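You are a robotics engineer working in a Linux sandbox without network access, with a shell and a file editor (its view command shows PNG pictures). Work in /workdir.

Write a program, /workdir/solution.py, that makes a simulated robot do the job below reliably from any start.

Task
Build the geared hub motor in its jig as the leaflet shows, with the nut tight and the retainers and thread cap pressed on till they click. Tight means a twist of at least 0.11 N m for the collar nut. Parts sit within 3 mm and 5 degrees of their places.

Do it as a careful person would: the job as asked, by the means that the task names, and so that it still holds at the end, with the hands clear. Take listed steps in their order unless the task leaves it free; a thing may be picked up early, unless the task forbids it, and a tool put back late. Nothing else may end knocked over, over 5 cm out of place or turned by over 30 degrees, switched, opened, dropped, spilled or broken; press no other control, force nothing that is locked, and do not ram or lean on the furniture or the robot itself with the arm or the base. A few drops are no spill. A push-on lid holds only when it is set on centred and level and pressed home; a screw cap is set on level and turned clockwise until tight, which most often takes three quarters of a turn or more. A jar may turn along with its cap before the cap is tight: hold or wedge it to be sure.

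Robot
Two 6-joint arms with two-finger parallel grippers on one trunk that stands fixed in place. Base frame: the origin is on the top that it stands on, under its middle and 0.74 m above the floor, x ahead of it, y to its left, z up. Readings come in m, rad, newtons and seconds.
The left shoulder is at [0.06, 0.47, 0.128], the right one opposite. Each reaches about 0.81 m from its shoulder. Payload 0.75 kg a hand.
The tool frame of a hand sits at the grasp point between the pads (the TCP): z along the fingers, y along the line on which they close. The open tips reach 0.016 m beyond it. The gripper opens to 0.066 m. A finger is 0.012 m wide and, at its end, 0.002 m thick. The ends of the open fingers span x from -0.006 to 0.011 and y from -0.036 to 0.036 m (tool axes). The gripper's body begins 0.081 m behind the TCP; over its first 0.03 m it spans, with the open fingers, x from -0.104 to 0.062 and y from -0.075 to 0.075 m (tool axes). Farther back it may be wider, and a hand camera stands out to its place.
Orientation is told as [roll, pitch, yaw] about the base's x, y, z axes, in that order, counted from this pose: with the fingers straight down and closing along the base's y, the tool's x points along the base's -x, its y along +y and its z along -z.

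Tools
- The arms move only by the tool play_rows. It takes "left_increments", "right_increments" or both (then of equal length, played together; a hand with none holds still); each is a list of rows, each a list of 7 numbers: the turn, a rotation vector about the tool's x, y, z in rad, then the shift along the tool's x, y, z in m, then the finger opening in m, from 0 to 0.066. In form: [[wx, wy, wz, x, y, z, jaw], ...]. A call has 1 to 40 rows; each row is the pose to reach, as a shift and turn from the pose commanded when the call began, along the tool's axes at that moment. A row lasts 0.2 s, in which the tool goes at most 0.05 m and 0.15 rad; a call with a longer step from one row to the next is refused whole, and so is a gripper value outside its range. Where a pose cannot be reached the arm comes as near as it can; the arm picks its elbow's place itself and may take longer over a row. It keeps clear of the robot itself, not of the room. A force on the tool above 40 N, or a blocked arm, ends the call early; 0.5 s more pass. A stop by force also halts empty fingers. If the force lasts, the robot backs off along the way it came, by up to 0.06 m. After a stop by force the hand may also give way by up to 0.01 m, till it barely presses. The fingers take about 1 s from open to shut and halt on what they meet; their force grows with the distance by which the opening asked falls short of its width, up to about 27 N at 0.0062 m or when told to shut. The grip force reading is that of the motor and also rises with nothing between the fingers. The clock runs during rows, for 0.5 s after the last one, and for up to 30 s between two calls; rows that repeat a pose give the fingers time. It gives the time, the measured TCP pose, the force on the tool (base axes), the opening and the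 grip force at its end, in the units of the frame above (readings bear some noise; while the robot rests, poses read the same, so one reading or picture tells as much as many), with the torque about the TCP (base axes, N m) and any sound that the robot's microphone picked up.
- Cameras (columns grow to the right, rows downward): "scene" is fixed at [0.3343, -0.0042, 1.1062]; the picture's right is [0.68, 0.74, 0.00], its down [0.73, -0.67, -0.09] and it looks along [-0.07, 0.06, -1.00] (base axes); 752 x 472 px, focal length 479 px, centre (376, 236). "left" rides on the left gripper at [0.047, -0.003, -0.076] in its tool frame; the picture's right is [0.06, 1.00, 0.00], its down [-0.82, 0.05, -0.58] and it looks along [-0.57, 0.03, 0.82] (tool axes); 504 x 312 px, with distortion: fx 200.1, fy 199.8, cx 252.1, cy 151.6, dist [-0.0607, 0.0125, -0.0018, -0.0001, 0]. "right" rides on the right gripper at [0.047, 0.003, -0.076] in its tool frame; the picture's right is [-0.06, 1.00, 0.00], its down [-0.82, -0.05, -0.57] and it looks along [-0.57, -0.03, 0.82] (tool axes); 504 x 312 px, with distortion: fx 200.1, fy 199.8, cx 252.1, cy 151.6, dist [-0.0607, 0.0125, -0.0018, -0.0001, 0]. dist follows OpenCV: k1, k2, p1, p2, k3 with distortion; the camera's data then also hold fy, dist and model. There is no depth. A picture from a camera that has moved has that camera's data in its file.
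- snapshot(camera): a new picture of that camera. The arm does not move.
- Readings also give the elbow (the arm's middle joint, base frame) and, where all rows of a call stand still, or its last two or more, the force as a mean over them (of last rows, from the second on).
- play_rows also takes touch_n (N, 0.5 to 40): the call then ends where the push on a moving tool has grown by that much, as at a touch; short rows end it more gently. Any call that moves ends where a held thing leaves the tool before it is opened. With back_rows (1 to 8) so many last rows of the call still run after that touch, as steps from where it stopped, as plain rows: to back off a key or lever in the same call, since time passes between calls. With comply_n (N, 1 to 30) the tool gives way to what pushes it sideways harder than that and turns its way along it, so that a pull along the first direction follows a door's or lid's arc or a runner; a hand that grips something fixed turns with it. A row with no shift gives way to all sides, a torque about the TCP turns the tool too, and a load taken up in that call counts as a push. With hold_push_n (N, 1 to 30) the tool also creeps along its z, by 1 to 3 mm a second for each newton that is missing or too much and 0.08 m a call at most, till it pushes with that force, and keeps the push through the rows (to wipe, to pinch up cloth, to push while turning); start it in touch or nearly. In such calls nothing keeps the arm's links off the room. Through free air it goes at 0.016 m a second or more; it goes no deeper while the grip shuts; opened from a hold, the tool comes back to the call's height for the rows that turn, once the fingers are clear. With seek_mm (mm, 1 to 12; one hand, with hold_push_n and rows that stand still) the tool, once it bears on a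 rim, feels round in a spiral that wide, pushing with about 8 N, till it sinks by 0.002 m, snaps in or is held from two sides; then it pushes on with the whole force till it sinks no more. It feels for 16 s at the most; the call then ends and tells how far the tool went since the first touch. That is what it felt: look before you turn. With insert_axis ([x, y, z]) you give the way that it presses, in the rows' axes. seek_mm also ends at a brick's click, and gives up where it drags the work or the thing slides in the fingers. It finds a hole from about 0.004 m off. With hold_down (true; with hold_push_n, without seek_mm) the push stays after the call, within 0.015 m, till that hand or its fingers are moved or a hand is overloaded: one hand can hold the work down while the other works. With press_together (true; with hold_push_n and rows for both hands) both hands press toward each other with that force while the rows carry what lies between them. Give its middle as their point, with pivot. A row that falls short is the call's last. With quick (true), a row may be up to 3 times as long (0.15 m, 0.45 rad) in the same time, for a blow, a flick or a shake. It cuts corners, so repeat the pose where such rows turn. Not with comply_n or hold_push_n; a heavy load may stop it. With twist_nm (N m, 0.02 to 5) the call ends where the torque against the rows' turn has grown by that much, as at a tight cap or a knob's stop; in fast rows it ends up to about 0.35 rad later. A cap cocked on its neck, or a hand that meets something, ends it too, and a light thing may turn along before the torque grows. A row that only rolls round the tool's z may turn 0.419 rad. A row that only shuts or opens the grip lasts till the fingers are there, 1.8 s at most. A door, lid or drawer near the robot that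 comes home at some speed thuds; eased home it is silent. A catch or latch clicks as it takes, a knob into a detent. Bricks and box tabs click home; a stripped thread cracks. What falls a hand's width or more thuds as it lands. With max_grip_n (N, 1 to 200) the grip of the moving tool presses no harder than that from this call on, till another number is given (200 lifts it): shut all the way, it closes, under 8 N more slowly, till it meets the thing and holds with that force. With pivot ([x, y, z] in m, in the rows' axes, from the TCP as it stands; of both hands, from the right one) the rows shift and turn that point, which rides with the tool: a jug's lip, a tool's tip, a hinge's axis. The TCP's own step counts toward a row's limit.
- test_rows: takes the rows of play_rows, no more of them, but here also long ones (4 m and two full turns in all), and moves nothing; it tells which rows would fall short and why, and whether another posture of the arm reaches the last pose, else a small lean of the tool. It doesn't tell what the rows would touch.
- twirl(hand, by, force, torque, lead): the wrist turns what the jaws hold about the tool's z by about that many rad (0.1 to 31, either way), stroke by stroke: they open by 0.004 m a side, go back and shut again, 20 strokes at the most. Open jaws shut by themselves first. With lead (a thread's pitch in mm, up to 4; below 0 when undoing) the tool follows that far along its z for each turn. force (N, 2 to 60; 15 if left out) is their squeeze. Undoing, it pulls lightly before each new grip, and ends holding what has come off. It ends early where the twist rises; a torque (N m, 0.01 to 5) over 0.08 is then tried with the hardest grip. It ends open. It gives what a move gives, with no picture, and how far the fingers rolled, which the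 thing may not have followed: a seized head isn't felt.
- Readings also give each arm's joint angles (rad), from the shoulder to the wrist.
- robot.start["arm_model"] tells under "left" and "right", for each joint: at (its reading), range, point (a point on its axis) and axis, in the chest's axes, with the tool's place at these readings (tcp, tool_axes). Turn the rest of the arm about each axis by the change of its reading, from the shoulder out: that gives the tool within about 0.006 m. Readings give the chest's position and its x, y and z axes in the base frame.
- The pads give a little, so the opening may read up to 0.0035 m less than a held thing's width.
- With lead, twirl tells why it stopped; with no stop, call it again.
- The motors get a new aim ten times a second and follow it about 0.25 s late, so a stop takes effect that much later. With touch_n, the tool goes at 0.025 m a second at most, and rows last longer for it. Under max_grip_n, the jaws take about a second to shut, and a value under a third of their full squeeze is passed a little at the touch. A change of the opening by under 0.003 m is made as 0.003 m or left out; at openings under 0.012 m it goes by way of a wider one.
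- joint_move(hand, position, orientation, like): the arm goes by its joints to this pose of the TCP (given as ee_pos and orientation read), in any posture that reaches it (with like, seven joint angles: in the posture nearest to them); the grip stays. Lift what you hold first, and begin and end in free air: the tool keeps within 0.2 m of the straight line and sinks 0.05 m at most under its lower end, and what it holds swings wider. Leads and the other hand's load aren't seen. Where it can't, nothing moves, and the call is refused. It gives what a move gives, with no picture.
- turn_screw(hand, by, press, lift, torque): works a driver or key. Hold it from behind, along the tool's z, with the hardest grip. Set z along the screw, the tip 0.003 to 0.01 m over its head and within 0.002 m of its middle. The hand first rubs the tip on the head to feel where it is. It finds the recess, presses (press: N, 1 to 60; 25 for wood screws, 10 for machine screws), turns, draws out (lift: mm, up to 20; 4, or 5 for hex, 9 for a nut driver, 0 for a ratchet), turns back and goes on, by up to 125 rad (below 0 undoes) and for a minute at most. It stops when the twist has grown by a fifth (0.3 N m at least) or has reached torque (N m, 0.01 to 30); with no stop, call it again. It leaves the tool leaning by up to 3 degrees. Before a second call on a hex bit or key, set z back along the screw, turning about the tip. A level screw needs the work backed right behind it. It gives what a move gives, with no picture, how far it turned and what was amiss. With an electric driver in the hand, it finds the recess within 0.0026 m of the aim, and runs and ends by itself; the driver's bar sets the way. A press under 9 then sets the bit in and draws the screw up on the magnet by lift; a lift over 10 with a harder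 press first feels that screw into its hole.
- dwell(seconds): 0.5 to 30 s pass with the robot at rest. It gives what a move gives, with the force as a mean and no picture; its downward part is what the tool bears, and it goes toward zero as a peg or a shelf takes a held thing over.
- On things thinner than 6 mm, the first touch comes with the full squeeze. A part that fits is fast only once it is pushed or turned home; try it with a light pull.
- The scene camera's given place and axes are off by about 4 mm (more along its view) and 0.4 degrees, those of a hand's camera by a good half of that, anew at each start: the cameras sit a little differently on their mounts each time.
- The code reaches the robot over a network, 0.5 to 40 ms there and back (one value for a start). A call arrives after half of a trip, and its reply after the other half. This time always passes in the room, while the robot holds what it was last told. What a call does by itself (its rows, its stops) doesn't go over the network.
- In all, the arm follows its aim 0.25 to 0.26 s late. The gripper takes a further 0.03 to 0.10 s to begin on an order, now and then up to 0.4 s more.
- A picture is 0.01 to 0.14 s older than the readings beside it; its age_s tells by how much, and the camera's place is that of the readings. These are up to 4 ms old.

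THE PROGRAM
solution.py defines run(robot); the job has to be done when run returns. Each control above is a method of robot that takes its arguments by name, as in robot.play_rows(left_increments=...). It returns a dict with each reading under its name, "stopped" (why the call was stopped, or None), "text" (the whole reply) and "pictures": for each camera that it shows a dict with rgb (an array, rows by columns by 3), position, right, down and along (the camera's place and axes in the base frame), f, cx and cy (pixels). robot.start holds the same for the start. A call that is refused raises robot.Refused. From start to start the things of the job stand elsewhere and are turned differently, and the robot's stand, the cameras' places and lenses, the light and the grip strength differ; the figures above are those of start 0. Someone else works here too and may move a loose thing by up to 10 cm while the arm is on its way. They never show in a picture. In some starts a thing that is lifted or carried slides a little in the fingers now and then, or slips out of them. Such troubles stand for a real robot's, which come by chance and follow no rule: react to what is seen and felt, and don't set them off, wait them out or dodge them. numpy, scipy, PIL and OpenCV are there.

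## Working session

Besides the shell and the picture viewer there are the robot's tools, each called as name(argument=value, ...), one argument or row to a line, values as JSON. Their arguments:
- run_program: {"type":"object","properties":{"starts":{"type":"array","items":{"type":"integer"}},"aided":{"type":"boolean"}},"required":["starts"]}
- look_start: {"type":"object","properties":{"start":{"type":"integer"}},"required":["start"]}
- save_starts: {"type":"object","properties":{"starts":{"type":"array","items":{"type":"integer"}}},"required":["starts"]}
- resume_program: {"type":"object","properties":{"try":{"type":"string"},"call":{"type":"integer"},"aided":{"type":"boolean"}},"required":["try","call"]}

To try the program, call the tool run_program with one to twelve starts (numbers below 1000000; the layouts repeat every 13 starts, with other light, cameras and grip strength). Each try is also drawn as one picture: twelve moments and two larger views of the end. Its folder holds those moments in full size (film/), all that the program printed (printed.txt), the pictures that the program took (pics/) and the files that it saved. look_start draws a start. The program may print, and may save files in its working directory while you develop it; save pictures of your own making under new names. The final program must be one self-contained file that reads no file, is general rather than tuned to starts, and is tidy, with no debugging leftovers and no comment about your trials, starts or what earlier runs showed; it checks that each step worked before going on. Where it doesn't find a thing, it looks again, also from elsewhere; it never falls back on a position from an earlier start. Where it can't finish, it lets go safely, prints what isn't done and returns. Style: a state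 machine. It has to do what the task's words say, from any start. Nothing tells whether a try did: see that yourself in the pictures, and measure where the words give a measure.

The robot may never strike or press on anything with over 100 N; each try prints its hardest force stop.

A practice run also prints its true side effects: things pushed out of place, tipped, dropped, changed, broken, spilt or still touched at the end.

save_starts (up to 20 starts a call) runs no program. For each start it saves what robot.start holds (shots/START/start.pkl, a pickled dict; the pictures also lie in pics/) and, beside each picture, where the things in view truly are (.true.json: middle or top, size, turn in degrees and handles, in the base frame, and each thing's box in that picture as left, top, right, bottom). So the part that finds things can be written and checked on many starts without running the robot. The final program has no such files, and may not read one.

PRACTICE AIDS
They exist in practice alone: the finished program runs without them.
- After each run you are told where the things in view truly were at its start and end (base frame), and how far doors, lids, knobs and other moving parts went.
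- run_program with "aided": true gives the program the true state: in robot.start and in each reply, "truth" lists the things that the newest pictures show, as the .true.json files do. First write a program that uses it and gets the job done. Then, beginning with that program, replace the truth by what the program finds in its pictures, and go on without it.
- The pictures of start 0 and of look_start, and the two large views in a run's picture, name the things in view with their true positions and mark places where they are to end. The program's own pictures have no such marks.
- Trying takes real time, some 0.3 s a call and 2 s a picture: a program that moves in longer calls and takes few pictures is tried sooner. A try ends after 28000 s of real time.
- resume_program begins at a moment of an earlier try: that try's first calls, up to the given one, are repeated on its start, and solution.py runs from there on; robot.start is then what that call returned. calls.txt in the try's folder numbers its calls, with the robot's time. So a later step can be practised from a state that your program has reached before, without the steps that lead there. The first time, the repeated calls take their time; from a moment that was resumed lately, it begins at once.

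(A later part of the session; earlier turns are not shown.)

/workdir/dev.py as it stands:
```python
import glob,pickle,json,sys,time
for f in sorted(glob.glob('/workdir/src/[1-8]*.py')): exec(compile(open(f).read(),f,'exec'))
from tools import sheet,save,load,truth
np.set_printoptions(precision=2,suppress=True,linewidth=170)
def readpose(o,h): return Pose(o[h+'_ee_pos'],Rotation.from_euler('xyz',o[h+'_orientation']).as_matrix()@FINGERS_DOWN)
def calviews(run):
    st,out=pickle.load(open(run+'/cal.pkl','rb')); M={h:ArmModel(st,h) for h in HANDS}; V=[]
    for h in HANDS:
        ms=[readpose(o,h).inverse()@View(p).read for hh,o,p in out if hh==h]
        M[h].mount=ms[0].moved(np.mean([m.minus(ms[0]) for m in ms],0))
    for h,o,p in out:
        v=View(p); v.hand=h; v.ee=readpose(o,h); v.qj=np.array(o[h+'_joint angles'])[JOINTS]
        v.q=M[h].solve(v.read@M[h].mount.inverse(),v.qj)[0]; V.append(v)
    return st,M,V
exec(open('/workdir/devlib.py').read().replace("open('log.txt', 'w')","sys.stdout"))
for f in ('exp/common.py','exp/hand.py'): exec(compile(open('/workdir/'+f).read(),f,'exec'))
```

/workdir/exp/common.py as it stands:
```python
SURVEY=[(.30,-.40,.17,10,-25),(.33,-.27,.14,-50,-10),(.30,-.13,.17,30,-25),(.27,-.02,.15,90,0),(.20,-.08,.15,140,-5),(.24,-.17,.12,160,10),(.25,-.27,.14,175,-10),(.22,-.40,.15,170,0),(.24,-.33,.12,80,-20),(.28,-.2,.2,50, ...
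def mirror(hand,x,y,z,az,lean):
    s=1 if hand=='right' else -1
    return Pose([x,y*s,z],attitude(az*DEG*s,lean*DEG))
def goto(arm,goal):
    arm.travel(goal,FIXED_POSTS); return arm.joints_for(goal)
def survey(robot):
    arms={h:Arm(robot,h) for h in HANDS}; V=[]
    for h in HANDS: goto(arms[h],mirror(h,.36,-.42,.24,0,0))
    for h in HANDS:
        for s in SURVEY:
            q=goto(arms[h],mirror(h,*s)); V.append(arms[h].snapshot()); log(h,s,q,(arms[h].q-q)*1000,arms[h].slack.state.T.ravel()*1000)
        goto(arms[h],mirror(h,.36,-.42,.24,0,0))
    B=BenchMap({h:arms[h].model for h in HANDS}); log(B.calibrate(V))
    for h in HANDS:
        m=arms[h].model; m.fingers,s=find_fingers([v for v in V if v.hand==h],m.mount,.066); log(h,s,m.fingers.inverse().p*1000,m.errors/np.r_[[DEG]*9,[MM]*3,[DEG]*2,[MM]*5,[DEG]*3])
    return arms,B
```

View /workdir/v/a.png

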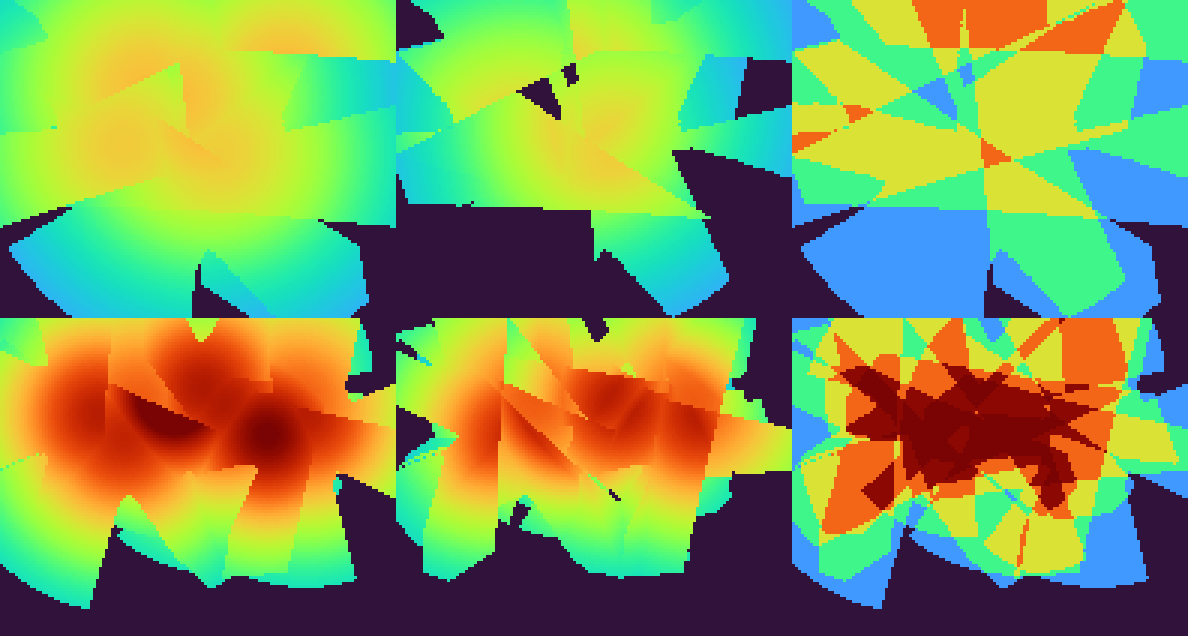

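```bash
cd /workdir; ls; wc -l src/* exp/hand.py exp/common.py devlib.py tools.py dev.py refine.py
```

```text
build.py
cam.py
dev.py
devlib.py
exp
fing.py
fing2.py
fit1.py
kin.py
lib0.py
mv.py
pics
prof.py
prof2.py
prof3.py
refine.py
runs
sfm.py
shots
solution.py
src
start0
t1.py
t10.py
t11.py
t12.py
t13.py
t14.py
t15.py
t16.py
t2.py
t3.py
t4.py
t5.py
t6.py
t7.py
t8.py
t9.py
tools.py
v
  154 src/10_geometry.py
  236 src/20_model.py
  142 src/30_edges.py
  104 src/35_shapes.py
   67 src/40_space.py
  262 src/50_arm.py
  384 exp/hand.py
   17 exp/common.py
   40 devlib.py
   24 tools.py
   16 dev.py
   21 refine.py
 1467 total
```

```bash
cd /workdir; cat src/10_geometry.py src/20_model.py
```

```text
import copy

import cv2
import numpy as np
from scipy.spatial.transform import Rotation

MM = 1e-3
DEG = np.pi / 180
UP = np.array([0.0, 0.0, 1.0])
HANDS = ("left", "right")
JOINTS = [0, 1, 3, 4, 5, 6]
FINGERS_DOWN = np.diag([-1.0, 1.0, -1.0])


# ---------------------------------------------------------------- geometry

def turn(vector):
    """Rotation matrix of a rotation vector."""
    return cv2.Rodrigues(np.asarray(vector, float).reshape(3, 1))[0]


def turn_of(matrix):
    """Rotation vector of a rotation matrix."""
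    return Rotation.from_matrix(matrix).as_rotvec()


def unit(vector):
    return vector / np.linalg.norm(vector, axis=-1, keepdims=True)


def wrap(angle, period=2 * np.pi):
    return (angle + period / 2) % period - period / 2


def angle_about(axis, a, b):
    """The turn about an axis that takes direction a towards direction b."""
    return np.arctan2(np.linalg.det([axis, a, b]), a @ b - (axis @ a) * (axis @ b))


def heading(angle):
    return np.array([np.cos(angle), np.sin(angle), 0.0])


def at_height(point, z):
    return np.array([point[0], point[1], z])


def attitude(azimuth, lean=0.0):
    """Tool axes with the camera facing azimuth; a positive lean tips the fingers that way."""
    return turn(UP * azimuth) @ turn([0, -lean, 0]) @ FINGERS_DOWN


def azimuth_of(pose):
    return np.arctan2(pose.R[1, 1], pose.R[0, 1]) - np.pi / 2


def raised(pose, by):
    return pose.moved(UP * by)


class Pose:
    """A rigid frame: origin p, axes in the columns of R."""

    def __init__(self, p=(0, 0, 0), R=None):
        self.p = np.array(p, float)
        self.R = np.eye(3) if R is None else np.array(R, float)

    def __matmul__(self, other):
        return Pose(self.p + self.R @ other.p, self.R @ other.R)

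    def inverse(self):
        return Pose(-self.R.T @ self.p, self.R.T)

    def apply(self, points):
        return np.asarray(points) @ self.R.T + self.p

    def local(self, points):
        return (np.asarray(points) - self.p) @ self.R

    def moved(self, step):
        """Shifted by step[:3] and turned about its origin by step[3:], in the outer axes."""
        return Pose(self.p + step[:3], turn(step[3:6]) @ self.R if len(step) > 3 else self.R)

    def minus(self, other):
        """The step that takes the other pose to this one."""
        return np.r_[self.p - other.p, turn_of(self.R @ other.R.T)]


def slopes(function, size, step=1e-5):
    """Value and Jacobian of a vector function at zero."""
    value = function(np.zeros(size))
    return value, np.stack([(function(e * step) - value) / step for e in np.eye(size)], -1)


class View:
    """A picture with its lens and the camera's pose (axes: right, down, along)."""

    def __init__(self, picture):
        self.rgb = np.ascontiguousarray(picture["rgb"])
        self.focal = np.array([picture["f"], picture.get("fy", picture["f"])])
        self.centre = np.array([picture["cx"], picture["cy"]])
        self.dist = np.array(picture.get("dist", np.zeros(5)), float)
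        left, _, right = np.linalg.svd(np.array([picture[k] for k in ("right", "down", "along")]).T)
        self.read = Pose(picture["position"], left @ right)
        self.pose = self.read
        self.blurred = None
        self.covered = np.zeros(self.rgb.shape[:2], np.uint8)

    def smooth(self):
        if self.blurred is None:
            self.blurred = cv2.GaussianBlur(self.rgb.astype(np.float32), (0, 0), 0.6)
        return self.blurred

    def bend(self, x, y):
        k1, k2, p1, p2, k3 = self.dist.tolist()
        r2 = np.minimum(x * x + y * y, 3.0)
        gain = 1 + r2 * (k1 + r2 * (k2 + r2 * k3))
        return (x * gain + 2 * p1 * x * y + p2 * (r2 + 2 * x * x),
                y * gain + p1 * (r2 + 2 * y * y) + 2 * p2 * x * y)

    def pixels(self, points):
        local = self.pose.local(points)
        depth = np.maximum(local[..., 2], 1e-4)
        return np.stack(self.bend(local[..., 0] / depth, local[..., 1] / depth), -1) * self.focal + self.centre

    def rays(self, pixels):
        """Directions of pixels in the camera's own axes, with unit depth."""
        seen = (np.asarray(pixels, float) - self.centre) / self.focal
        flat = seen.copy()
        for _ in range(10):
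            flat += seen - np.stack(self.bend(flat[..., 0], flat[..., 1]), -1)
        return np.concatenate([flat, np.ones_like(flat[..., :1])], -1)

    def on_level(self, pixels, z):
        rays = self.rays(pixels) @ self.pose.R.T
        return self.pose.p + rays * ((z - self.pose.p[2]) / rays[..., 2:])

    def sees(self, points, margin=3):
        """Which of the points lie in the picture and clear of the fingers."""
        pixels = np.rint(self.pixels(points)).astype(int)
        inside = np.clip(pixels, margin, np.array(self.covered.shape[::-1]) - 1 - margin)
        return (pixels == inside).all(-1) & (self.covered[inside[..., 1], inside[..., 0]] == 0)


def sample(image, pixels, mode=cv2.INTER_LINEAR):
    """Image values at an array of pixel positions."""
    grid = np.asarray(pixels, np.float32)
    flat = grid.reshape(-1, grid.shape[-2], 2)
    return cv2.remap(image, flat, None, mode).reshape(grid.shape[:-1] + image.shape[2:])


def level_grid(low, high, pitch, z):
    xs, ys = np.arange(low[0], high[0], pitch), np.arange(low[1], high[1], pitch)
    return np.stack(np.broadcast_arrays(xs[:, None], ys[None], z), -1)


# ---------------------------------------------------------------- arm model and self-calibration

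CAMERA_ON_HAND = np.array([0.047, 0.0, -0.076])
LINK_MASSES = (0.8, 0.32, 0.4, 0.12, 0.55)
ERROR_SPREAD = np.r_[np.array([0.6, 0.6, 0.6, 3, 3, 4]) * DEG,   # joint offsets
                     np.array([0.08, 0.15, 0.3]) * DEG,          # bending per N m
                     [2 * MM] * 3, [0.3 * DEG] * 2,              # place of the arm's foot
                     [1 * MM] * 2,                               # link lengths
                     [4 * MM] * 3, [0.3 * DEG] * 3]              # camera mount
READING_NOISE = np.r_[[0.2 * MM] * 3, [0.05 * DEG] * 3]
FEATURE_NOISE = 0.6 / 200
MAP_PITCH = 0.8 * MM
BENCH_LOW, BENCH_HIGH = np.array([-0.10, -0.56]), np.array([0.43, 0.56])


class ArmModel:
    """Kinematics of one arm, and the errors that lie between its readings and its true pose."""

    def __init__(self, start, hand):
        model = start["arm_model"][hand]
        chest = np.array(start["chest position"])
        left, _, right = np.linalg.svd(np.array(model["tool_axes"]).T)
        self.home = np.array(model["at"])[JOINTS]
        self.limits = np.array(model["range"])[JOINTS]
        self.points = np.array(model["point"])[JOINTS] + chest
        self.axes = unit(np.array(model["axis"])[JOINTS])
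        self.tool = Pose(np.array(model["tcp"]) + chest, left @ right)
        self.errors = np.zeros(len(ERROR_SPREAD))
        self.certainty = np.diag(ERROR_SPREAD ** -2.0)
        self.mount = Pose(CAMERA_ON_HAND)
        self.fingers = Pose()

    def chain(self, q):
        """Tool pose, joint points and joint axes."""
        frame, points, axes = Pose(), [], []
        for point, axis, angle in zip(self.points, self.axes, q - self.home):
            points.append(frame.apply(point))
            axes.append(frame.R @ axis)
            R = turn(axis * angle)
            frame = frame @ Pose(point - R @ point, R)
        return frame @ self.tool, np.array(points), np.array(axes)

    def forward(self, q):
        return self.chain(q)[0]

    def jacobian(self, q, point=None):
        tool, points, axes = self.chain(q)
        return np.vstack([np.cross(axes, (tool.p if point is None else point) - points).T, axes.T])

    def solve(self, goal, q, forward=None):
        """Joint angles near q that give the goal, and the distance that remains."""
        q = np.array(q, float)
        for _ in range(50):
            gap = goal.minus((forward or self.forward)(q))
            if np.abs(gap).max() < 2e-6:
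                break
            J = self.jacobian(q)
            step = np.linalg.solve(J.T @ J + 1e-6 * np.eye(6), J.T @ gap)
            q += step * min(1.0, 0.3 / np.abs(step).max())
        return q, np.abs(gap).max()

    def rough_joints(self, goal):
        """Joint angles for a true pose of the hand in closed form, and the places of the elbow and the wrist."""
        shoulder, axes = self.points[1], self.axes
        upper, fore = self.points[2] - shoulder, self.points[4] - self.points[2]
        span = goal.apply(self.tool.local(self.points[4])) - shoulder
        bend = np.arccos(np.clip((span @ span - upper @ upper - fore @ fore) / 2 / np.sqrt(upper @ upper * (fore @ fore)), -1, 1))
        turns = np.zeros(6)
        turns[0] = angle_about(axes[0], upper + fore, span)
        before = angle_about(axes[2], upper, fore)
        turns[2] = np.sign(before) * bend - before
        waist, elbow = turn(axes[0] * turns[0]), turn(axes[2] * turns[2])
        turns[1] = angle_about(axes[1], upper + elbow @ fore, span @ waist)
        lifted = waist @ turn(axes[1] * turns[1])
        wrist = (lifted @ elbow).T @ goal.R @ self.tool.R.T
        before = angle_about(axes[4], axes[3], axes[5])
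        turns[4] = np.sign(before) * np.arccos(np.clip(axes[3] @ wrist @ axes[5], -1, 1)) - before
        nod = turn(axes[4] * turns[4])
        turns[3] = angle_about(axes[3], nod @ axes[5], wrist @ axes[5])
        turns[5] = angle_about(axes[5], axes[4], wrist @ axes[4] @ turn(axes[3] * turns[3]) @ nod)
        return wrap(self.home + turns - self.errors[:6]), shoulder + lifted @ upper, shoulder + span

    def weight_torques(self, q):
        """The torque that the arm's own weight puts on each joint."""
        tool, points, axes = self.chain(q)
        centres = np.vstack([(points[1:5] + points[2:6]) / 2, tool.apply([-0.012, 0, -0.09])])
        levers = np.triu(np.ones((6, 5)), -1)[..., None] * (centres - points[:, None]) * np.array(LINK_MASSES)[:, None]
        moments = 9.81 * levers.sum(1)
        return moments[:, 0] * axes[:, 1] - moments[:, 1] * axes[:, 0]

    def true_tool(self, q, errors=None):
        e = self.errors if errors is None else errors
        bent = q + e[:6]
        bent[[1, 2, 4]] += e[6:9] * self.weight_torques(q)[[1, 2, 4]]
        tool, points, _ = self.chain(bent)
        tool.p += e[14] * unit(points[2] - points[1]) + e[15] * unit(points[4] - points[2])
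        tip = turn([e[12], e[13], 0])
        return Pose(points[0] - tip @ points[0] + e[9:12], tip) @ tool

    def true_camera(self, q, errors=None):
        e = self.errors if errors is None else errors
        return self.true_tool(q, e) @ self.mount.moved(e[16:22])

    def true_hand(self, q):
        """True pose of the grasp point between the finger pads."""
        return self.true_camera(q) @ self.fingers


def bench_mask(rgb):
    """Pixels that show the green bench top."""
    red, green, blue = cv2.split(cv2.GaussianBlur(rgb, (0, 0), 1).astype(np.float32) + 1)
    mask = ((green > 1.1 * red) & (green > 1.03 * blue) & (green > 60)).astype(np.uint8)
    return cv2.erode(cv2.morphologyEx(mask, cv2.MORPH_CLOSE, np.ones((3, 3))), np.ones((7, 7)))


def bench_features(view):
    """Stains on the bench top: their rays in the view and their descriptors seen from above."""
    foot = view.pose.p[:2]
    reach = min(0.36, 2.0 * view.pose.p[2])
    low, high = np.maximum(foot - reach, BENCH_LOW), np.minimum(foot + reach, BENCH_HIGH)
    grid = level_grid(low, high, MAP_PITCH, 0.0).astype(np.float32)
    pixels = view.pixels(grid)
    shade = sample(np.log(view.rgb[..., 1].astype(np.float32) + 5), pixels, cv2.INTER_CUBIC)
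    mask = sample(bench_mask(view.rgb), pixels, cv2.INTER_NEAREST)
    mask = (mask * (np.linalg.norm(grid[..., :2] - foot, axis=-1) < reach)).astype(np.float32)
    ground = cv2.GaussianBlur(shade * mask, (0, 0), 10) / (cv2.GaussianBlur(mask, (0, 0), 10) + 1e-4)
    image = np.clip(128 + 400 * cv2.GaussianBlur((shade - ground) * mask, (0, 0), 1.2), 0, 255).astype(np.uint8)
    sift = cv2.SIFT_create(contrastThreshold=0.02)
    found = {k.pt: k for k in sift.detect(image, cv2.erode(mask.astype(np.uint8), np.ones((7, 7)))) if k.size < 18}
    keys = sorted(found.values(), key=lambda k: -k.response)[:350]
    if not keys:
        return np.zeros((0, 3)), np.zeros((0, 128), np.float32)
    for key in keys:
        key.angle = 0
    keys, descriptors = sift.compute(image, keys)
    flat = low + (np.array([k.pt[::-1] for k in keys]) - 0.25) * MAP_PITCH
    local = view.pose.local(np.c_[flat, np.zeros(len(flat))])
    return local / local[:, 2:], descriptors


def on_bench(pose, rays):
    rays = rays @ pose.R.T
    return pose.p - rays * (pose.p[2] / rays[:, 2:])


def match_features(a, b, radius):
    """Index pairs of the stains that two views share."""
    if min(len(a.stains), len(b.stains)) < 8:
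        return [], []
    here, there = (on_bench(v.pose, v.stains)[:, :2] for v in (a, b))
    unlike = (a.looks ** 2).sum(1)[:, None] + (b.looks ** 2).sum(1) - 2 * a.looks @ b.looks.T
    unlike[np.linalg.norm(here[:, None] - there, axis=-1) > radius] = np.inf
    best = unlike.argmin(1)
    i = np.flatnonzero((unlike.argmin(0)[best] == np.arange(len(best))) & (unlike.min(1) < 230 ** 2))
    if len(i) < 9:
        return [], []
    _, inliers = cv2.findHomography(here[i] / MM, there[best[i]] / MM, cv2.RANSAC, 1.2)
    i = i[inliers[:, 0] > 0] if inliers is not None and inliers.sum() >= 9 else i[:0]
    return i, best[i]


class BenchMap:
    """The bench top's stains; views that share them give true camera poses and the arms' errors."""

    def __init__(self, models):
        self.models = models
        self.views = []

    def calibrate(self, views):
        """Adjust all survey views and both arm models together."""
        for radius in (0.06, 0.004):
            for view in views:
                view.stains, view.looks = bench_features(view)
            links = [(a, b, *match_features(a, b, radius)) for n, a in enumerate(views) for b in views[:n]]
            links = [link for link in links if len(link[2])]
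            result = self.adjust(views, links, (8, 8, 4, 2, 1, 1, 1), keep=radius < 0.01)
        self.views = list(views)
        return result

    def locate(self, view):
        """Refine a new view's pose on the map, and the model of its arm with it."""
        view.stains, view.looks = bench_features(view)
        links = [(old, view, *match_features(old, view, 0.006)) for old in self.views]
        links = sorted((link for link in links if len(link[2])), key=lambda link: -len(link[2]))[:4]
        return self.adjust([view], links, (3, 1, 1), keep=True) if links else (0, 0.0)

    def adjust(self, views, links, scales, keep):
        hands = sorted({view.hand for view in views})
        count = len(ERROR_SPREAD)
        slots = {id(view): np.arange(6) + 6 * n for n, view in enumerate(views)}
        slots.update({hand: np.arange(count) + 6 * len(views) + count * n for n, hand in enumerate(hands)})
        size = 6 * len(views) + count * len(hands)
        errors = {hand: self.models[hand].errors.copy() for hand in hands}
        misses = np.zeros(0)
        for scale in scales:
            normal, pull, misses = np.zeros((size, size)), np.zeros(size), [np.zeros(0)]

            def add(index, J, value, weight):
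                normal[np.ix_(index, index)] += J.T @ (J * weight[:, None])
                pull[index] -= J.T @ (weight * value)

            for hand in hands:
                model = self.models[hand]
                normal[np.ix_(slots[hand], slots[hand])] += model.certainty
                pull[slots[hand]] -= model.certainty @ (errors[hand] - model.errors)
            for view in views:
                model, e = self.models[view.hand], errors[view.hand]
                gap, J = slopes(lambda d: view.pose.minus(model.true_camera(view.q, e + d)), count)
                add(np.r_[slots[id(view)], slots[view.hand]], np.c_[np.eye(6), J], gap, READING_NOISE ** -2.0)
            for a, b, i, j in links:
                def transfer(d):
                    seen = b.pose.moved(d[6:]).local(on_bench(a.pose.moved(d[:6]), a.stains[i]))
                    return (seen[:, :2] / seen[:, 2:] - b.stains[j, :2]).ravel()

                gap, J = slopes(transfer, 12)
                miss = np.linalg.norm(gap.reshape(-1, 2), axis=1) / FEATURE_NOISE
                weight = np.repeat(FEATURE_NOISE ** -2 / (1 + (miss / scale) ** 2), 2)
                misses.append(miss)
                if id(a) in slots:
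                    add(np.r_[slots[id(a)], slots[id(b)]], J, gap, weight)
                else:
                    add(slots[id(b)], J[:, 6:], gap, weight)
            step = np.linalg.solve(normal, pull)
            for view in views:
                view.pose = view.pose.moved(step[slots[id(view)]])
            for hand in hands:
                errors[hand] += step[slots[hand]]
        if keep:
            spread = np.linalg.inv(normal)
            for hand in hands:
                self.models[hand].errors = errors[hand]
                self.models[hand].certainty = np.linalg.inv(spread[np.ix_(slots[hand], slots[hand])])
        misses = np.concatenate(misses)
        return len(misses), np.median(misses) if len(misses) else 0.0
```

```bash
cd /workdir; cat src/30_edges.py src/35_shapes.py
```

```text
# ---------------------------------------------------------------- fitting outlines to pictures

EDGE_STEP = 0.25
EDGE_NOISE = 0.35


class Outline:
    """Points on a body's edges, their tangents, and the change of colour towards the tangent's right."""

    def __init__(self, points, tangents, contrasts):
        self.points = np.asarray(points, float)
        self.tangents = np.broadcast_to(tangents, self.points.shape)
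        self.contrasts = np.broadcast_to(contrasts, self.points.shape)

    def only(self, keep):
        return Outline(self.points[keep], self.tangents[keep], self.contrasts[keep])

    @staticmethod
    def join(outlines):
        return Outline(*(np.vstack([getattr(o, name) for o in outlines])
                         for name in ("points", "tangents", "contrasts")))

    def project(self, view, pose):
        """Pixels and unit normals in a view."""
        pixels = view.pixels(pose.apply(self.points))
        along = unit(view.pixels(pose.apply(self.points + 1e-5 * self.tangents)) - pixels + 1e-12)
        return pixels, np.c_[-along[:, 1], along[:, 0]]


def segment(start, end, count, contrast):
    start, end = np.asarray(start, float), np.asarray(end, float)
    return Outline(np.linspace(start, end, count), unit(end - start), contrast)


def edge_strengths(view, pixels, normals, contrasts, reach):
    """Offsets along the normals and the strength of the expected edge at each; no contrast means any edge."""
    offsets = np.arange(-reach - 0.75, reach + 0.76, EDGE_STEP)
    lines = pixels[:, None] + offsets[:, None] * normals[:, None]
    aside = 0.8 * np.c_[normals[:, 1], -normals[:, 0]][:, None]
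    colours = sum(sample(view.smooth(), lines + k * aside, cv2.INTER_CUBIC) for k in (-1, 0, 1)) / 3
    change = colours[:, 4:] - colours[:, :-4]
    expected = (change * contrasts[:, None]).sum(-1)
    return offsets[2:-2], np.where(contrasts.any(-1)[:, None], expected, np.linalg.norm(change, axis=-1) / 3 ** 0.5)


def find_edges(view, pixels, normals, contrasts, reach):
    """The best edge near each pixel and a weight for it."""
    offsets, strength = edge_strengths(view, pixels, normals, contrasts, reach)
    middle = strength[:, 1:-1]
    peaks = (middle >= strength[:, :-2]) & (middle > strength[:, 2:])
    merit = peaks * np.maximum(middle, 0) * np.exp(-0.7 * (offsets[1:-1] / reach) ** 2)
    rows, best = np.arange(len(pixels)), merit.argmax(1) + 1
    before, peak, after = (strength[rows, best + k] for k in (-1, 0, 1))
    shift = offsets[best] + EDGE_STEP * np.clip(0.5 * (before - after) / (before - 2 * peak + after - 1e-9), -1, 1)
    weight = (merit.max(1) > 0) * np.clip((peak - 3) / 9, 0, 1)
    return pixels + shift[:, None] * normals, weight


class Fit:
    """A body's pose fitted to edges. The columns of freedom are its likely steps away from the guess."""

    def __init__(self, views, outline_of, guess, freedom, reaches=(3, 2, 1.5, 1.5)):
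        amounts = np.zeros(freedom.shape[1])
        self.support, self.count = 0.0, 0
        for reach in reaches:
            pose = guess.moved(freedom @ amounts)
            seen = []
            for view in views:
                outline = outline_of(view, pose)
                if len(outline.points):
                    pixels, normals = outline.project(view, pose)
                    seen.append((view, outline.points, normals,
                                 *find_edges(view, pixels, normals, outline.contrasts, reach)))
            if not seen:
                break
            weight = np.concatenate([entry[4] for entry in seen])

            def misses(step):
                trial = guess.moved(freedom @ (amounts + step))
                return np.concatenate([((view.pixels(trial.apply(points)) - found) * normals).sum(1)
                                       for view, points, normals, found, _ in seen])

            miss, J = slopes(misses, len(amounts), 1e-3)
            step = np.zeros(len(amounts))
            for scale in np.geomspace(reach, 0.3 * reach, 5):
                trust = weight / (1 + ((miss + J @ step) / scale) ** 2) ** 2 / EDGE_NOISE ** 2 / 4
                normal = J.T @ (J * trust[:, None]) + np.eye(len(amounts))
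                step = -np.linalg.solve(normal, J.T @ (trust * miss) + amounts)
            amounts = amounts + step
            self.count = len(miss)
            self.support = np.mean(weight * (np.abs(miss + J @ step) < 0.6))
        self.pose = guess.moved(freedom @ amounts)


def freedom(shift, twist=(0, 0, 0), axes=np.eye(3), lever=(0, 0, 0)):
    """Likely shifts along and turns about the given axes, as steps of a pose that lies a lever off the pivot."""
    steps = np.kron(np.eye(2), axes) * np.r_[shift, twist]
    steps[:3] += np.cross(steps[3:].T, lever).T
    return steps[:, steps.any(0)]


FINGER_EDGES = np.array([[[14.22, 12.04, -8], [9.89, 3.34, 13]],
                         [[7, 0, 15.9], [1.5, 0, 15.7]],
                         [[-1.34, 0.23, 13], [-13.44, 3.57, -20]]]) * MM


FINGER_BLOCKS = np.array([[[9.3, 0, 16], [9.3, 2.2, 16], [0, 0, 16], [0, 2.2, 16],
                           [20, 5, -40], [20, 24, -40], [-22, 5, -42], [-22, 24, -42]],
                          [[24, 6, -37], [24, 25, -37], [27, 7, -50], [27, 26, -50],
                           [18, 7, -68], [18, 27, -68], [-24, 6, -56], [-24, 26, -56]]]) * MM


def cover_fingers(view, hand, width):
    """Mark the pixels that the fingers hide."""
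    for block in FINGER_BLOCKS:
        for side in (-1, 1):
            corners = (block + [0, width / 2, 0]) * [1, side, 1]
            points = np.linspace(corners[:, None], corners, 8).reshape(-1, 3)
            pixels = np.clip(view.pixels(hand.apply(points)), -900, 1400)
            cv2.fillConvexPoly(view.covered, cv2.convexHull(np.int32(np.rint(pixels))), 1)
    view.covered = cv2.dilate(view.covered, np.ones((5, 5), np.uint8))


def finger_outline(width):
    edges = []
    for side in (-1, 1):
        for ends, count in zip(FINGER_EDGES, (20, 8, 24)):
            start, end = ((ends + [0, width / 2, 0]) * [1, side, 1])[::side]
            edges.append(segment(start, end, count, [0, 1, 0]))
    return Outline.join(edges)


def find_fingers(views, mount, width):
    """The hand's pose in its camera's axes, from the open fingers' outline in the mean of some views."""
    mean = copy.copy(views[0])
    mean.rgb, mean.blurred = np.mean([view.rgb for view in views], 0), None
    mean.pose = Pose(CAMERA_ON_HAND + [0, mount.p[1], 0], mount.R)
    outline = finger_outline(width)
    fit = Fit([mean], lambda view, pose: outline, Pose(), freedom([3 * MM] * 3, [0.3 * DEG] * 3), (14, 7, 3, 1.5, 1.5))
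    return mean.pose.inverse() @ fit.pose, fit.support


# ---------------------------------------------------------------- the parts' shapes (mm, from the middle of the underside)

ANY = np.zeros(3)
LIGHT = np.array([1, 1, 1]) / 3
PALE = np.array([0.6, 0, 0.4])
RED = np.array([0.7, -0.5, -0.2])
YELLOW = np.array([0.6, 0.1, -0.7])
BLUE = np.array([-0.2, -0.5, 0.7])


def circle(radius, z, inside, centre=(0, 0)):
    """A level circle; inside is the colour that grows across it towards its middle."""
    angles = np.linspace(0, 2 * np.pi, 8 if radius < 2 else 24 if radius < 8.1 else 48 if radius < 25 else 90, endpoint=False)
    out = np.c_[np.cos(angles), np.sin(angles), 0 * angles]
    return Outline((radius * out + [*centre, z]) * MM, np.cross(UP, out), -inside)


def polygon(sides, across, z, inside):
    """A level regular polygon with one flat facing y."""
    corners = [heading((2 * n - 1) * np.pi / sides + np.pi / 2) * across / 2 / np.cos(np.pi / sides) + UP * z
               for n in range(sides + 1)]
    return Outline.join([segment((0.85 * a + 0.15 * b) * MM, (0.15 * a + 0.85 * b) * MM, 7, -inside)
                         for a, b in zip(corners, corners[1:])])


class Shape:
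    """Tubes (bore, radius, bottom, top) that make up a body, its edges, and flanks that show as a silhouette."""

    def __init__(self, tubes, edges, flanks=()):
        self.tubes = np.array(tubes, float) * MM
        self.edges, self.flanks = Outline.join(edges), flanks
        self.radius, self.height = self.tubes[:, 1].max(), self.tubes[:, 3].max()

    def hides(self, points, eye):
        """Which of the points lie behind the body; all in the body's own axes."""
        bore, radius, bottom, top = (self.tubes + np.array([1, -1, 1, -1]) * 0.2 * MM).T[..., None]
        way = unit(eye - points) + 1e-9
        first, last = np.maximum(np.sort([(z - points[:, 2]) / way[:, 2] for z in (bottom, top)], 0), 0.7 * MM)
        nearest = np.clip(-(points * way)[:, :2].sum(1) / (way[:, :2] ** 2).sum(1), first, last)
        r = np.linalg.norm(points[:, :2] + np.array([nearest, first, last])[..., None] * way[:, :2], axis=-1)
        return ((last > first) & (r[0] < radius) & (r.max(0) > bore)).any(0)

    def outline(self, view, pose):
        eye = pose.local(view.pose.p)
        pieces = [self.edges]
        for radius, bottom, top, inside, *centre in self.flanks:
            middle = np.array([*(centre or (0, 0)), 0]) * MM
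            gap = (eye - middle)[:2]
            if np.linalg.norm(gap) > 2 * radius * MM:
                for side in (-1, 1):
                    foot = middle + radius * MM * heading(
                        np.arctan2(gap[1], gap[0]) + side * np.arccos(radius * MM / np.linalg.norm(gap)))
                    ends = [foot + UP * bottom * MM, foot + UP * top * MM][::side]
                    pieces.append(segment(*ends, int(np.clip((top - bottom) / 1.5, 4, 30)), -inside))
        outline = Outline.join(pieces)
        outline = outline.only(view.sees(pose.apply(outline.points)))
        return outline.only(~self.hides(outline.points, eye))


PIN_CIRCLE, PIN_TOP = 30.0, 29.0
PINS = [PIN_CIRCLE * heading(n * 120 * DEG)[:2] for n in range(3)]

SHAPES = {
    "jig": Shape([(48, 65.4, 32, 40), (57.4, 65.4, 40, 44), (0, 13.5, 8, 37.5)],
                 [circle(48, 39.9, -YELLOW), circle(48, 32, -YELLOW), circle(65.4, 43.6, YELLOW), circle(65.4, 32.2, YELLOW),
                  polygon(4, 27.1, 37.5, LIGHT), polygon(4, 14.9, 37.5, -LIGHT)]),
    "drive cover": Shape([(9, 57, 0, 5), (9, 50.8, 5, 9.8), (16.1, 20.5, 9.8, 18)],
                         [circle(57, 4.5, PALE), circle(50.8, 9.6, ANY), circle(9, 9.8, -PALE), circle(20.5, 17.7, ANY)]),
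    "bearing": Shape([(6.2, 16, 0, 10)],
                     [circle(9.2, 10, -RED), circle(12.8, 10, RED), circle(15.7, 9.8, PALE)]),
    "axle": Shape([(0, 6, 0, 186), (0, 8.5, 48, 51)],
                  [circle(8.4, 50.7, -LIGHT), circle(8.4, 48.3, -LIGHT)],
                  [(5.9, 30, 45, ANY), (5.9, 55, 105, ANY), (5.9, 107, 157, ANY), (5.9, 160, 183, ANY)]),
    "carrier": Shape([(6.1, 42, 0, 10), (6.1, 8, 10, 38)],
                     [circle(41.9, 9.4, ANY), circle(18.8, 10, -LIGHT), circle(20.2, 10, LIGHT), circle(6.1, 38, -LIGHT)]
                     + [circle(3.7, PIN_TOP - 1, LIGHT, pin) for pin in PINS],
                     [(3.8, 13, 26, ANY, *pin) for pin in PINS]),
    "gear": Shape([(4, 17, 0, 12)],
                  [circle(7.2, 12, LIGHT), circle(9.4, 12, -LIGHT), circle(4.3, 11.7, -LIGHT), circle(16.6, 12, PALE)]),
    "retainer": Shape([(0, 7, 0, 9)],
                      [circle(6.9, 8.5, RED), circle(6.9, 0.4, RED)], [(7, 1, 8, RED)]),
    "bell": Shape([(8.8, 45, 22, 26.5), (38.7, 45, 26.5, 51)],
                  [circle(44.8, 50.6, YELLOW), circle(8.8, 26.5, -YELLOW), circle(38.7, 26.5, YELLOW), circle(44.8, 22.3, YELLOW)]),
    "stator": Shape([(6.1, 37.5, 2, 20), (6.1, 13, 0, 38)],
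                    [circle(12.3, 38, LIGHT), circle(6.5, 37.8, -LIGHT), circle(37.4, 20, -LIGHT), circle(37.4, 2, -LIGHT)]),
    "shell": Shape([(52, 57, 0, 91), (57, 67, 79, 82), (57, 67, 9, 12), (48.5, 52, 27, 42)],
                   [circle(66.85, 81, -LIGHT), circle(66.85, 10, -LIGHT), circle(56.8, 90.8, LIGHT), circle(52.2, 91, -LIGHT),
                    circle(51.5, 1.5, LIGHT), circle(48.4, 26.5, -LIGHT)]
                   + [circle(1.3, 82, LIGHT, 62 * heading(n * 20 * DEG)[:2]) for n in range(18)]),
    "top cover": Shape([(13.7, 57, 0, 6), (16, 21, 6, 16)],
                       [circle(56.8, 5.7, BLUE), circle(20.8, 15.8, ANY), circle(13.7, 5.8, -BLUE)]),
    "seal": Shape([(6, 18, 0, 9)],
                  [circle(17.9, 8.6, -LIGHT), circle(17.9, 0.3, -LIGHT), circle(6.2, 8.6, ANY)], [(18, 1, 8, -LIGHT)]),
    "spacer": Shape([(6.2, 10, 0, 14)],
                    [circle(9.8, 13.8, YELLOW), circle(6.5, 13.6, -YELLOW)], [(10, 1, 12, YELLOW)]),
    "washer": Shape([(6.9, 15, 0, 4)],
                    [circle(14.8, 3.8, ANY), circle(7, 3.9, -LIGHT)]),
    "nut": Shape([(5.5, 9.5, 0, 12)],
                 [polygon(6, 19, 12, PALE), polygon(6, 11, 12, -PALE)]),
    "cap": Shape([(0, 9, 0, 14)],
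                 [circle(8.9, 13.4, YELLOW), circle(8.9, 0.4, YELLOW)], [(9, 1, 13, YELLOW)]),
}
```

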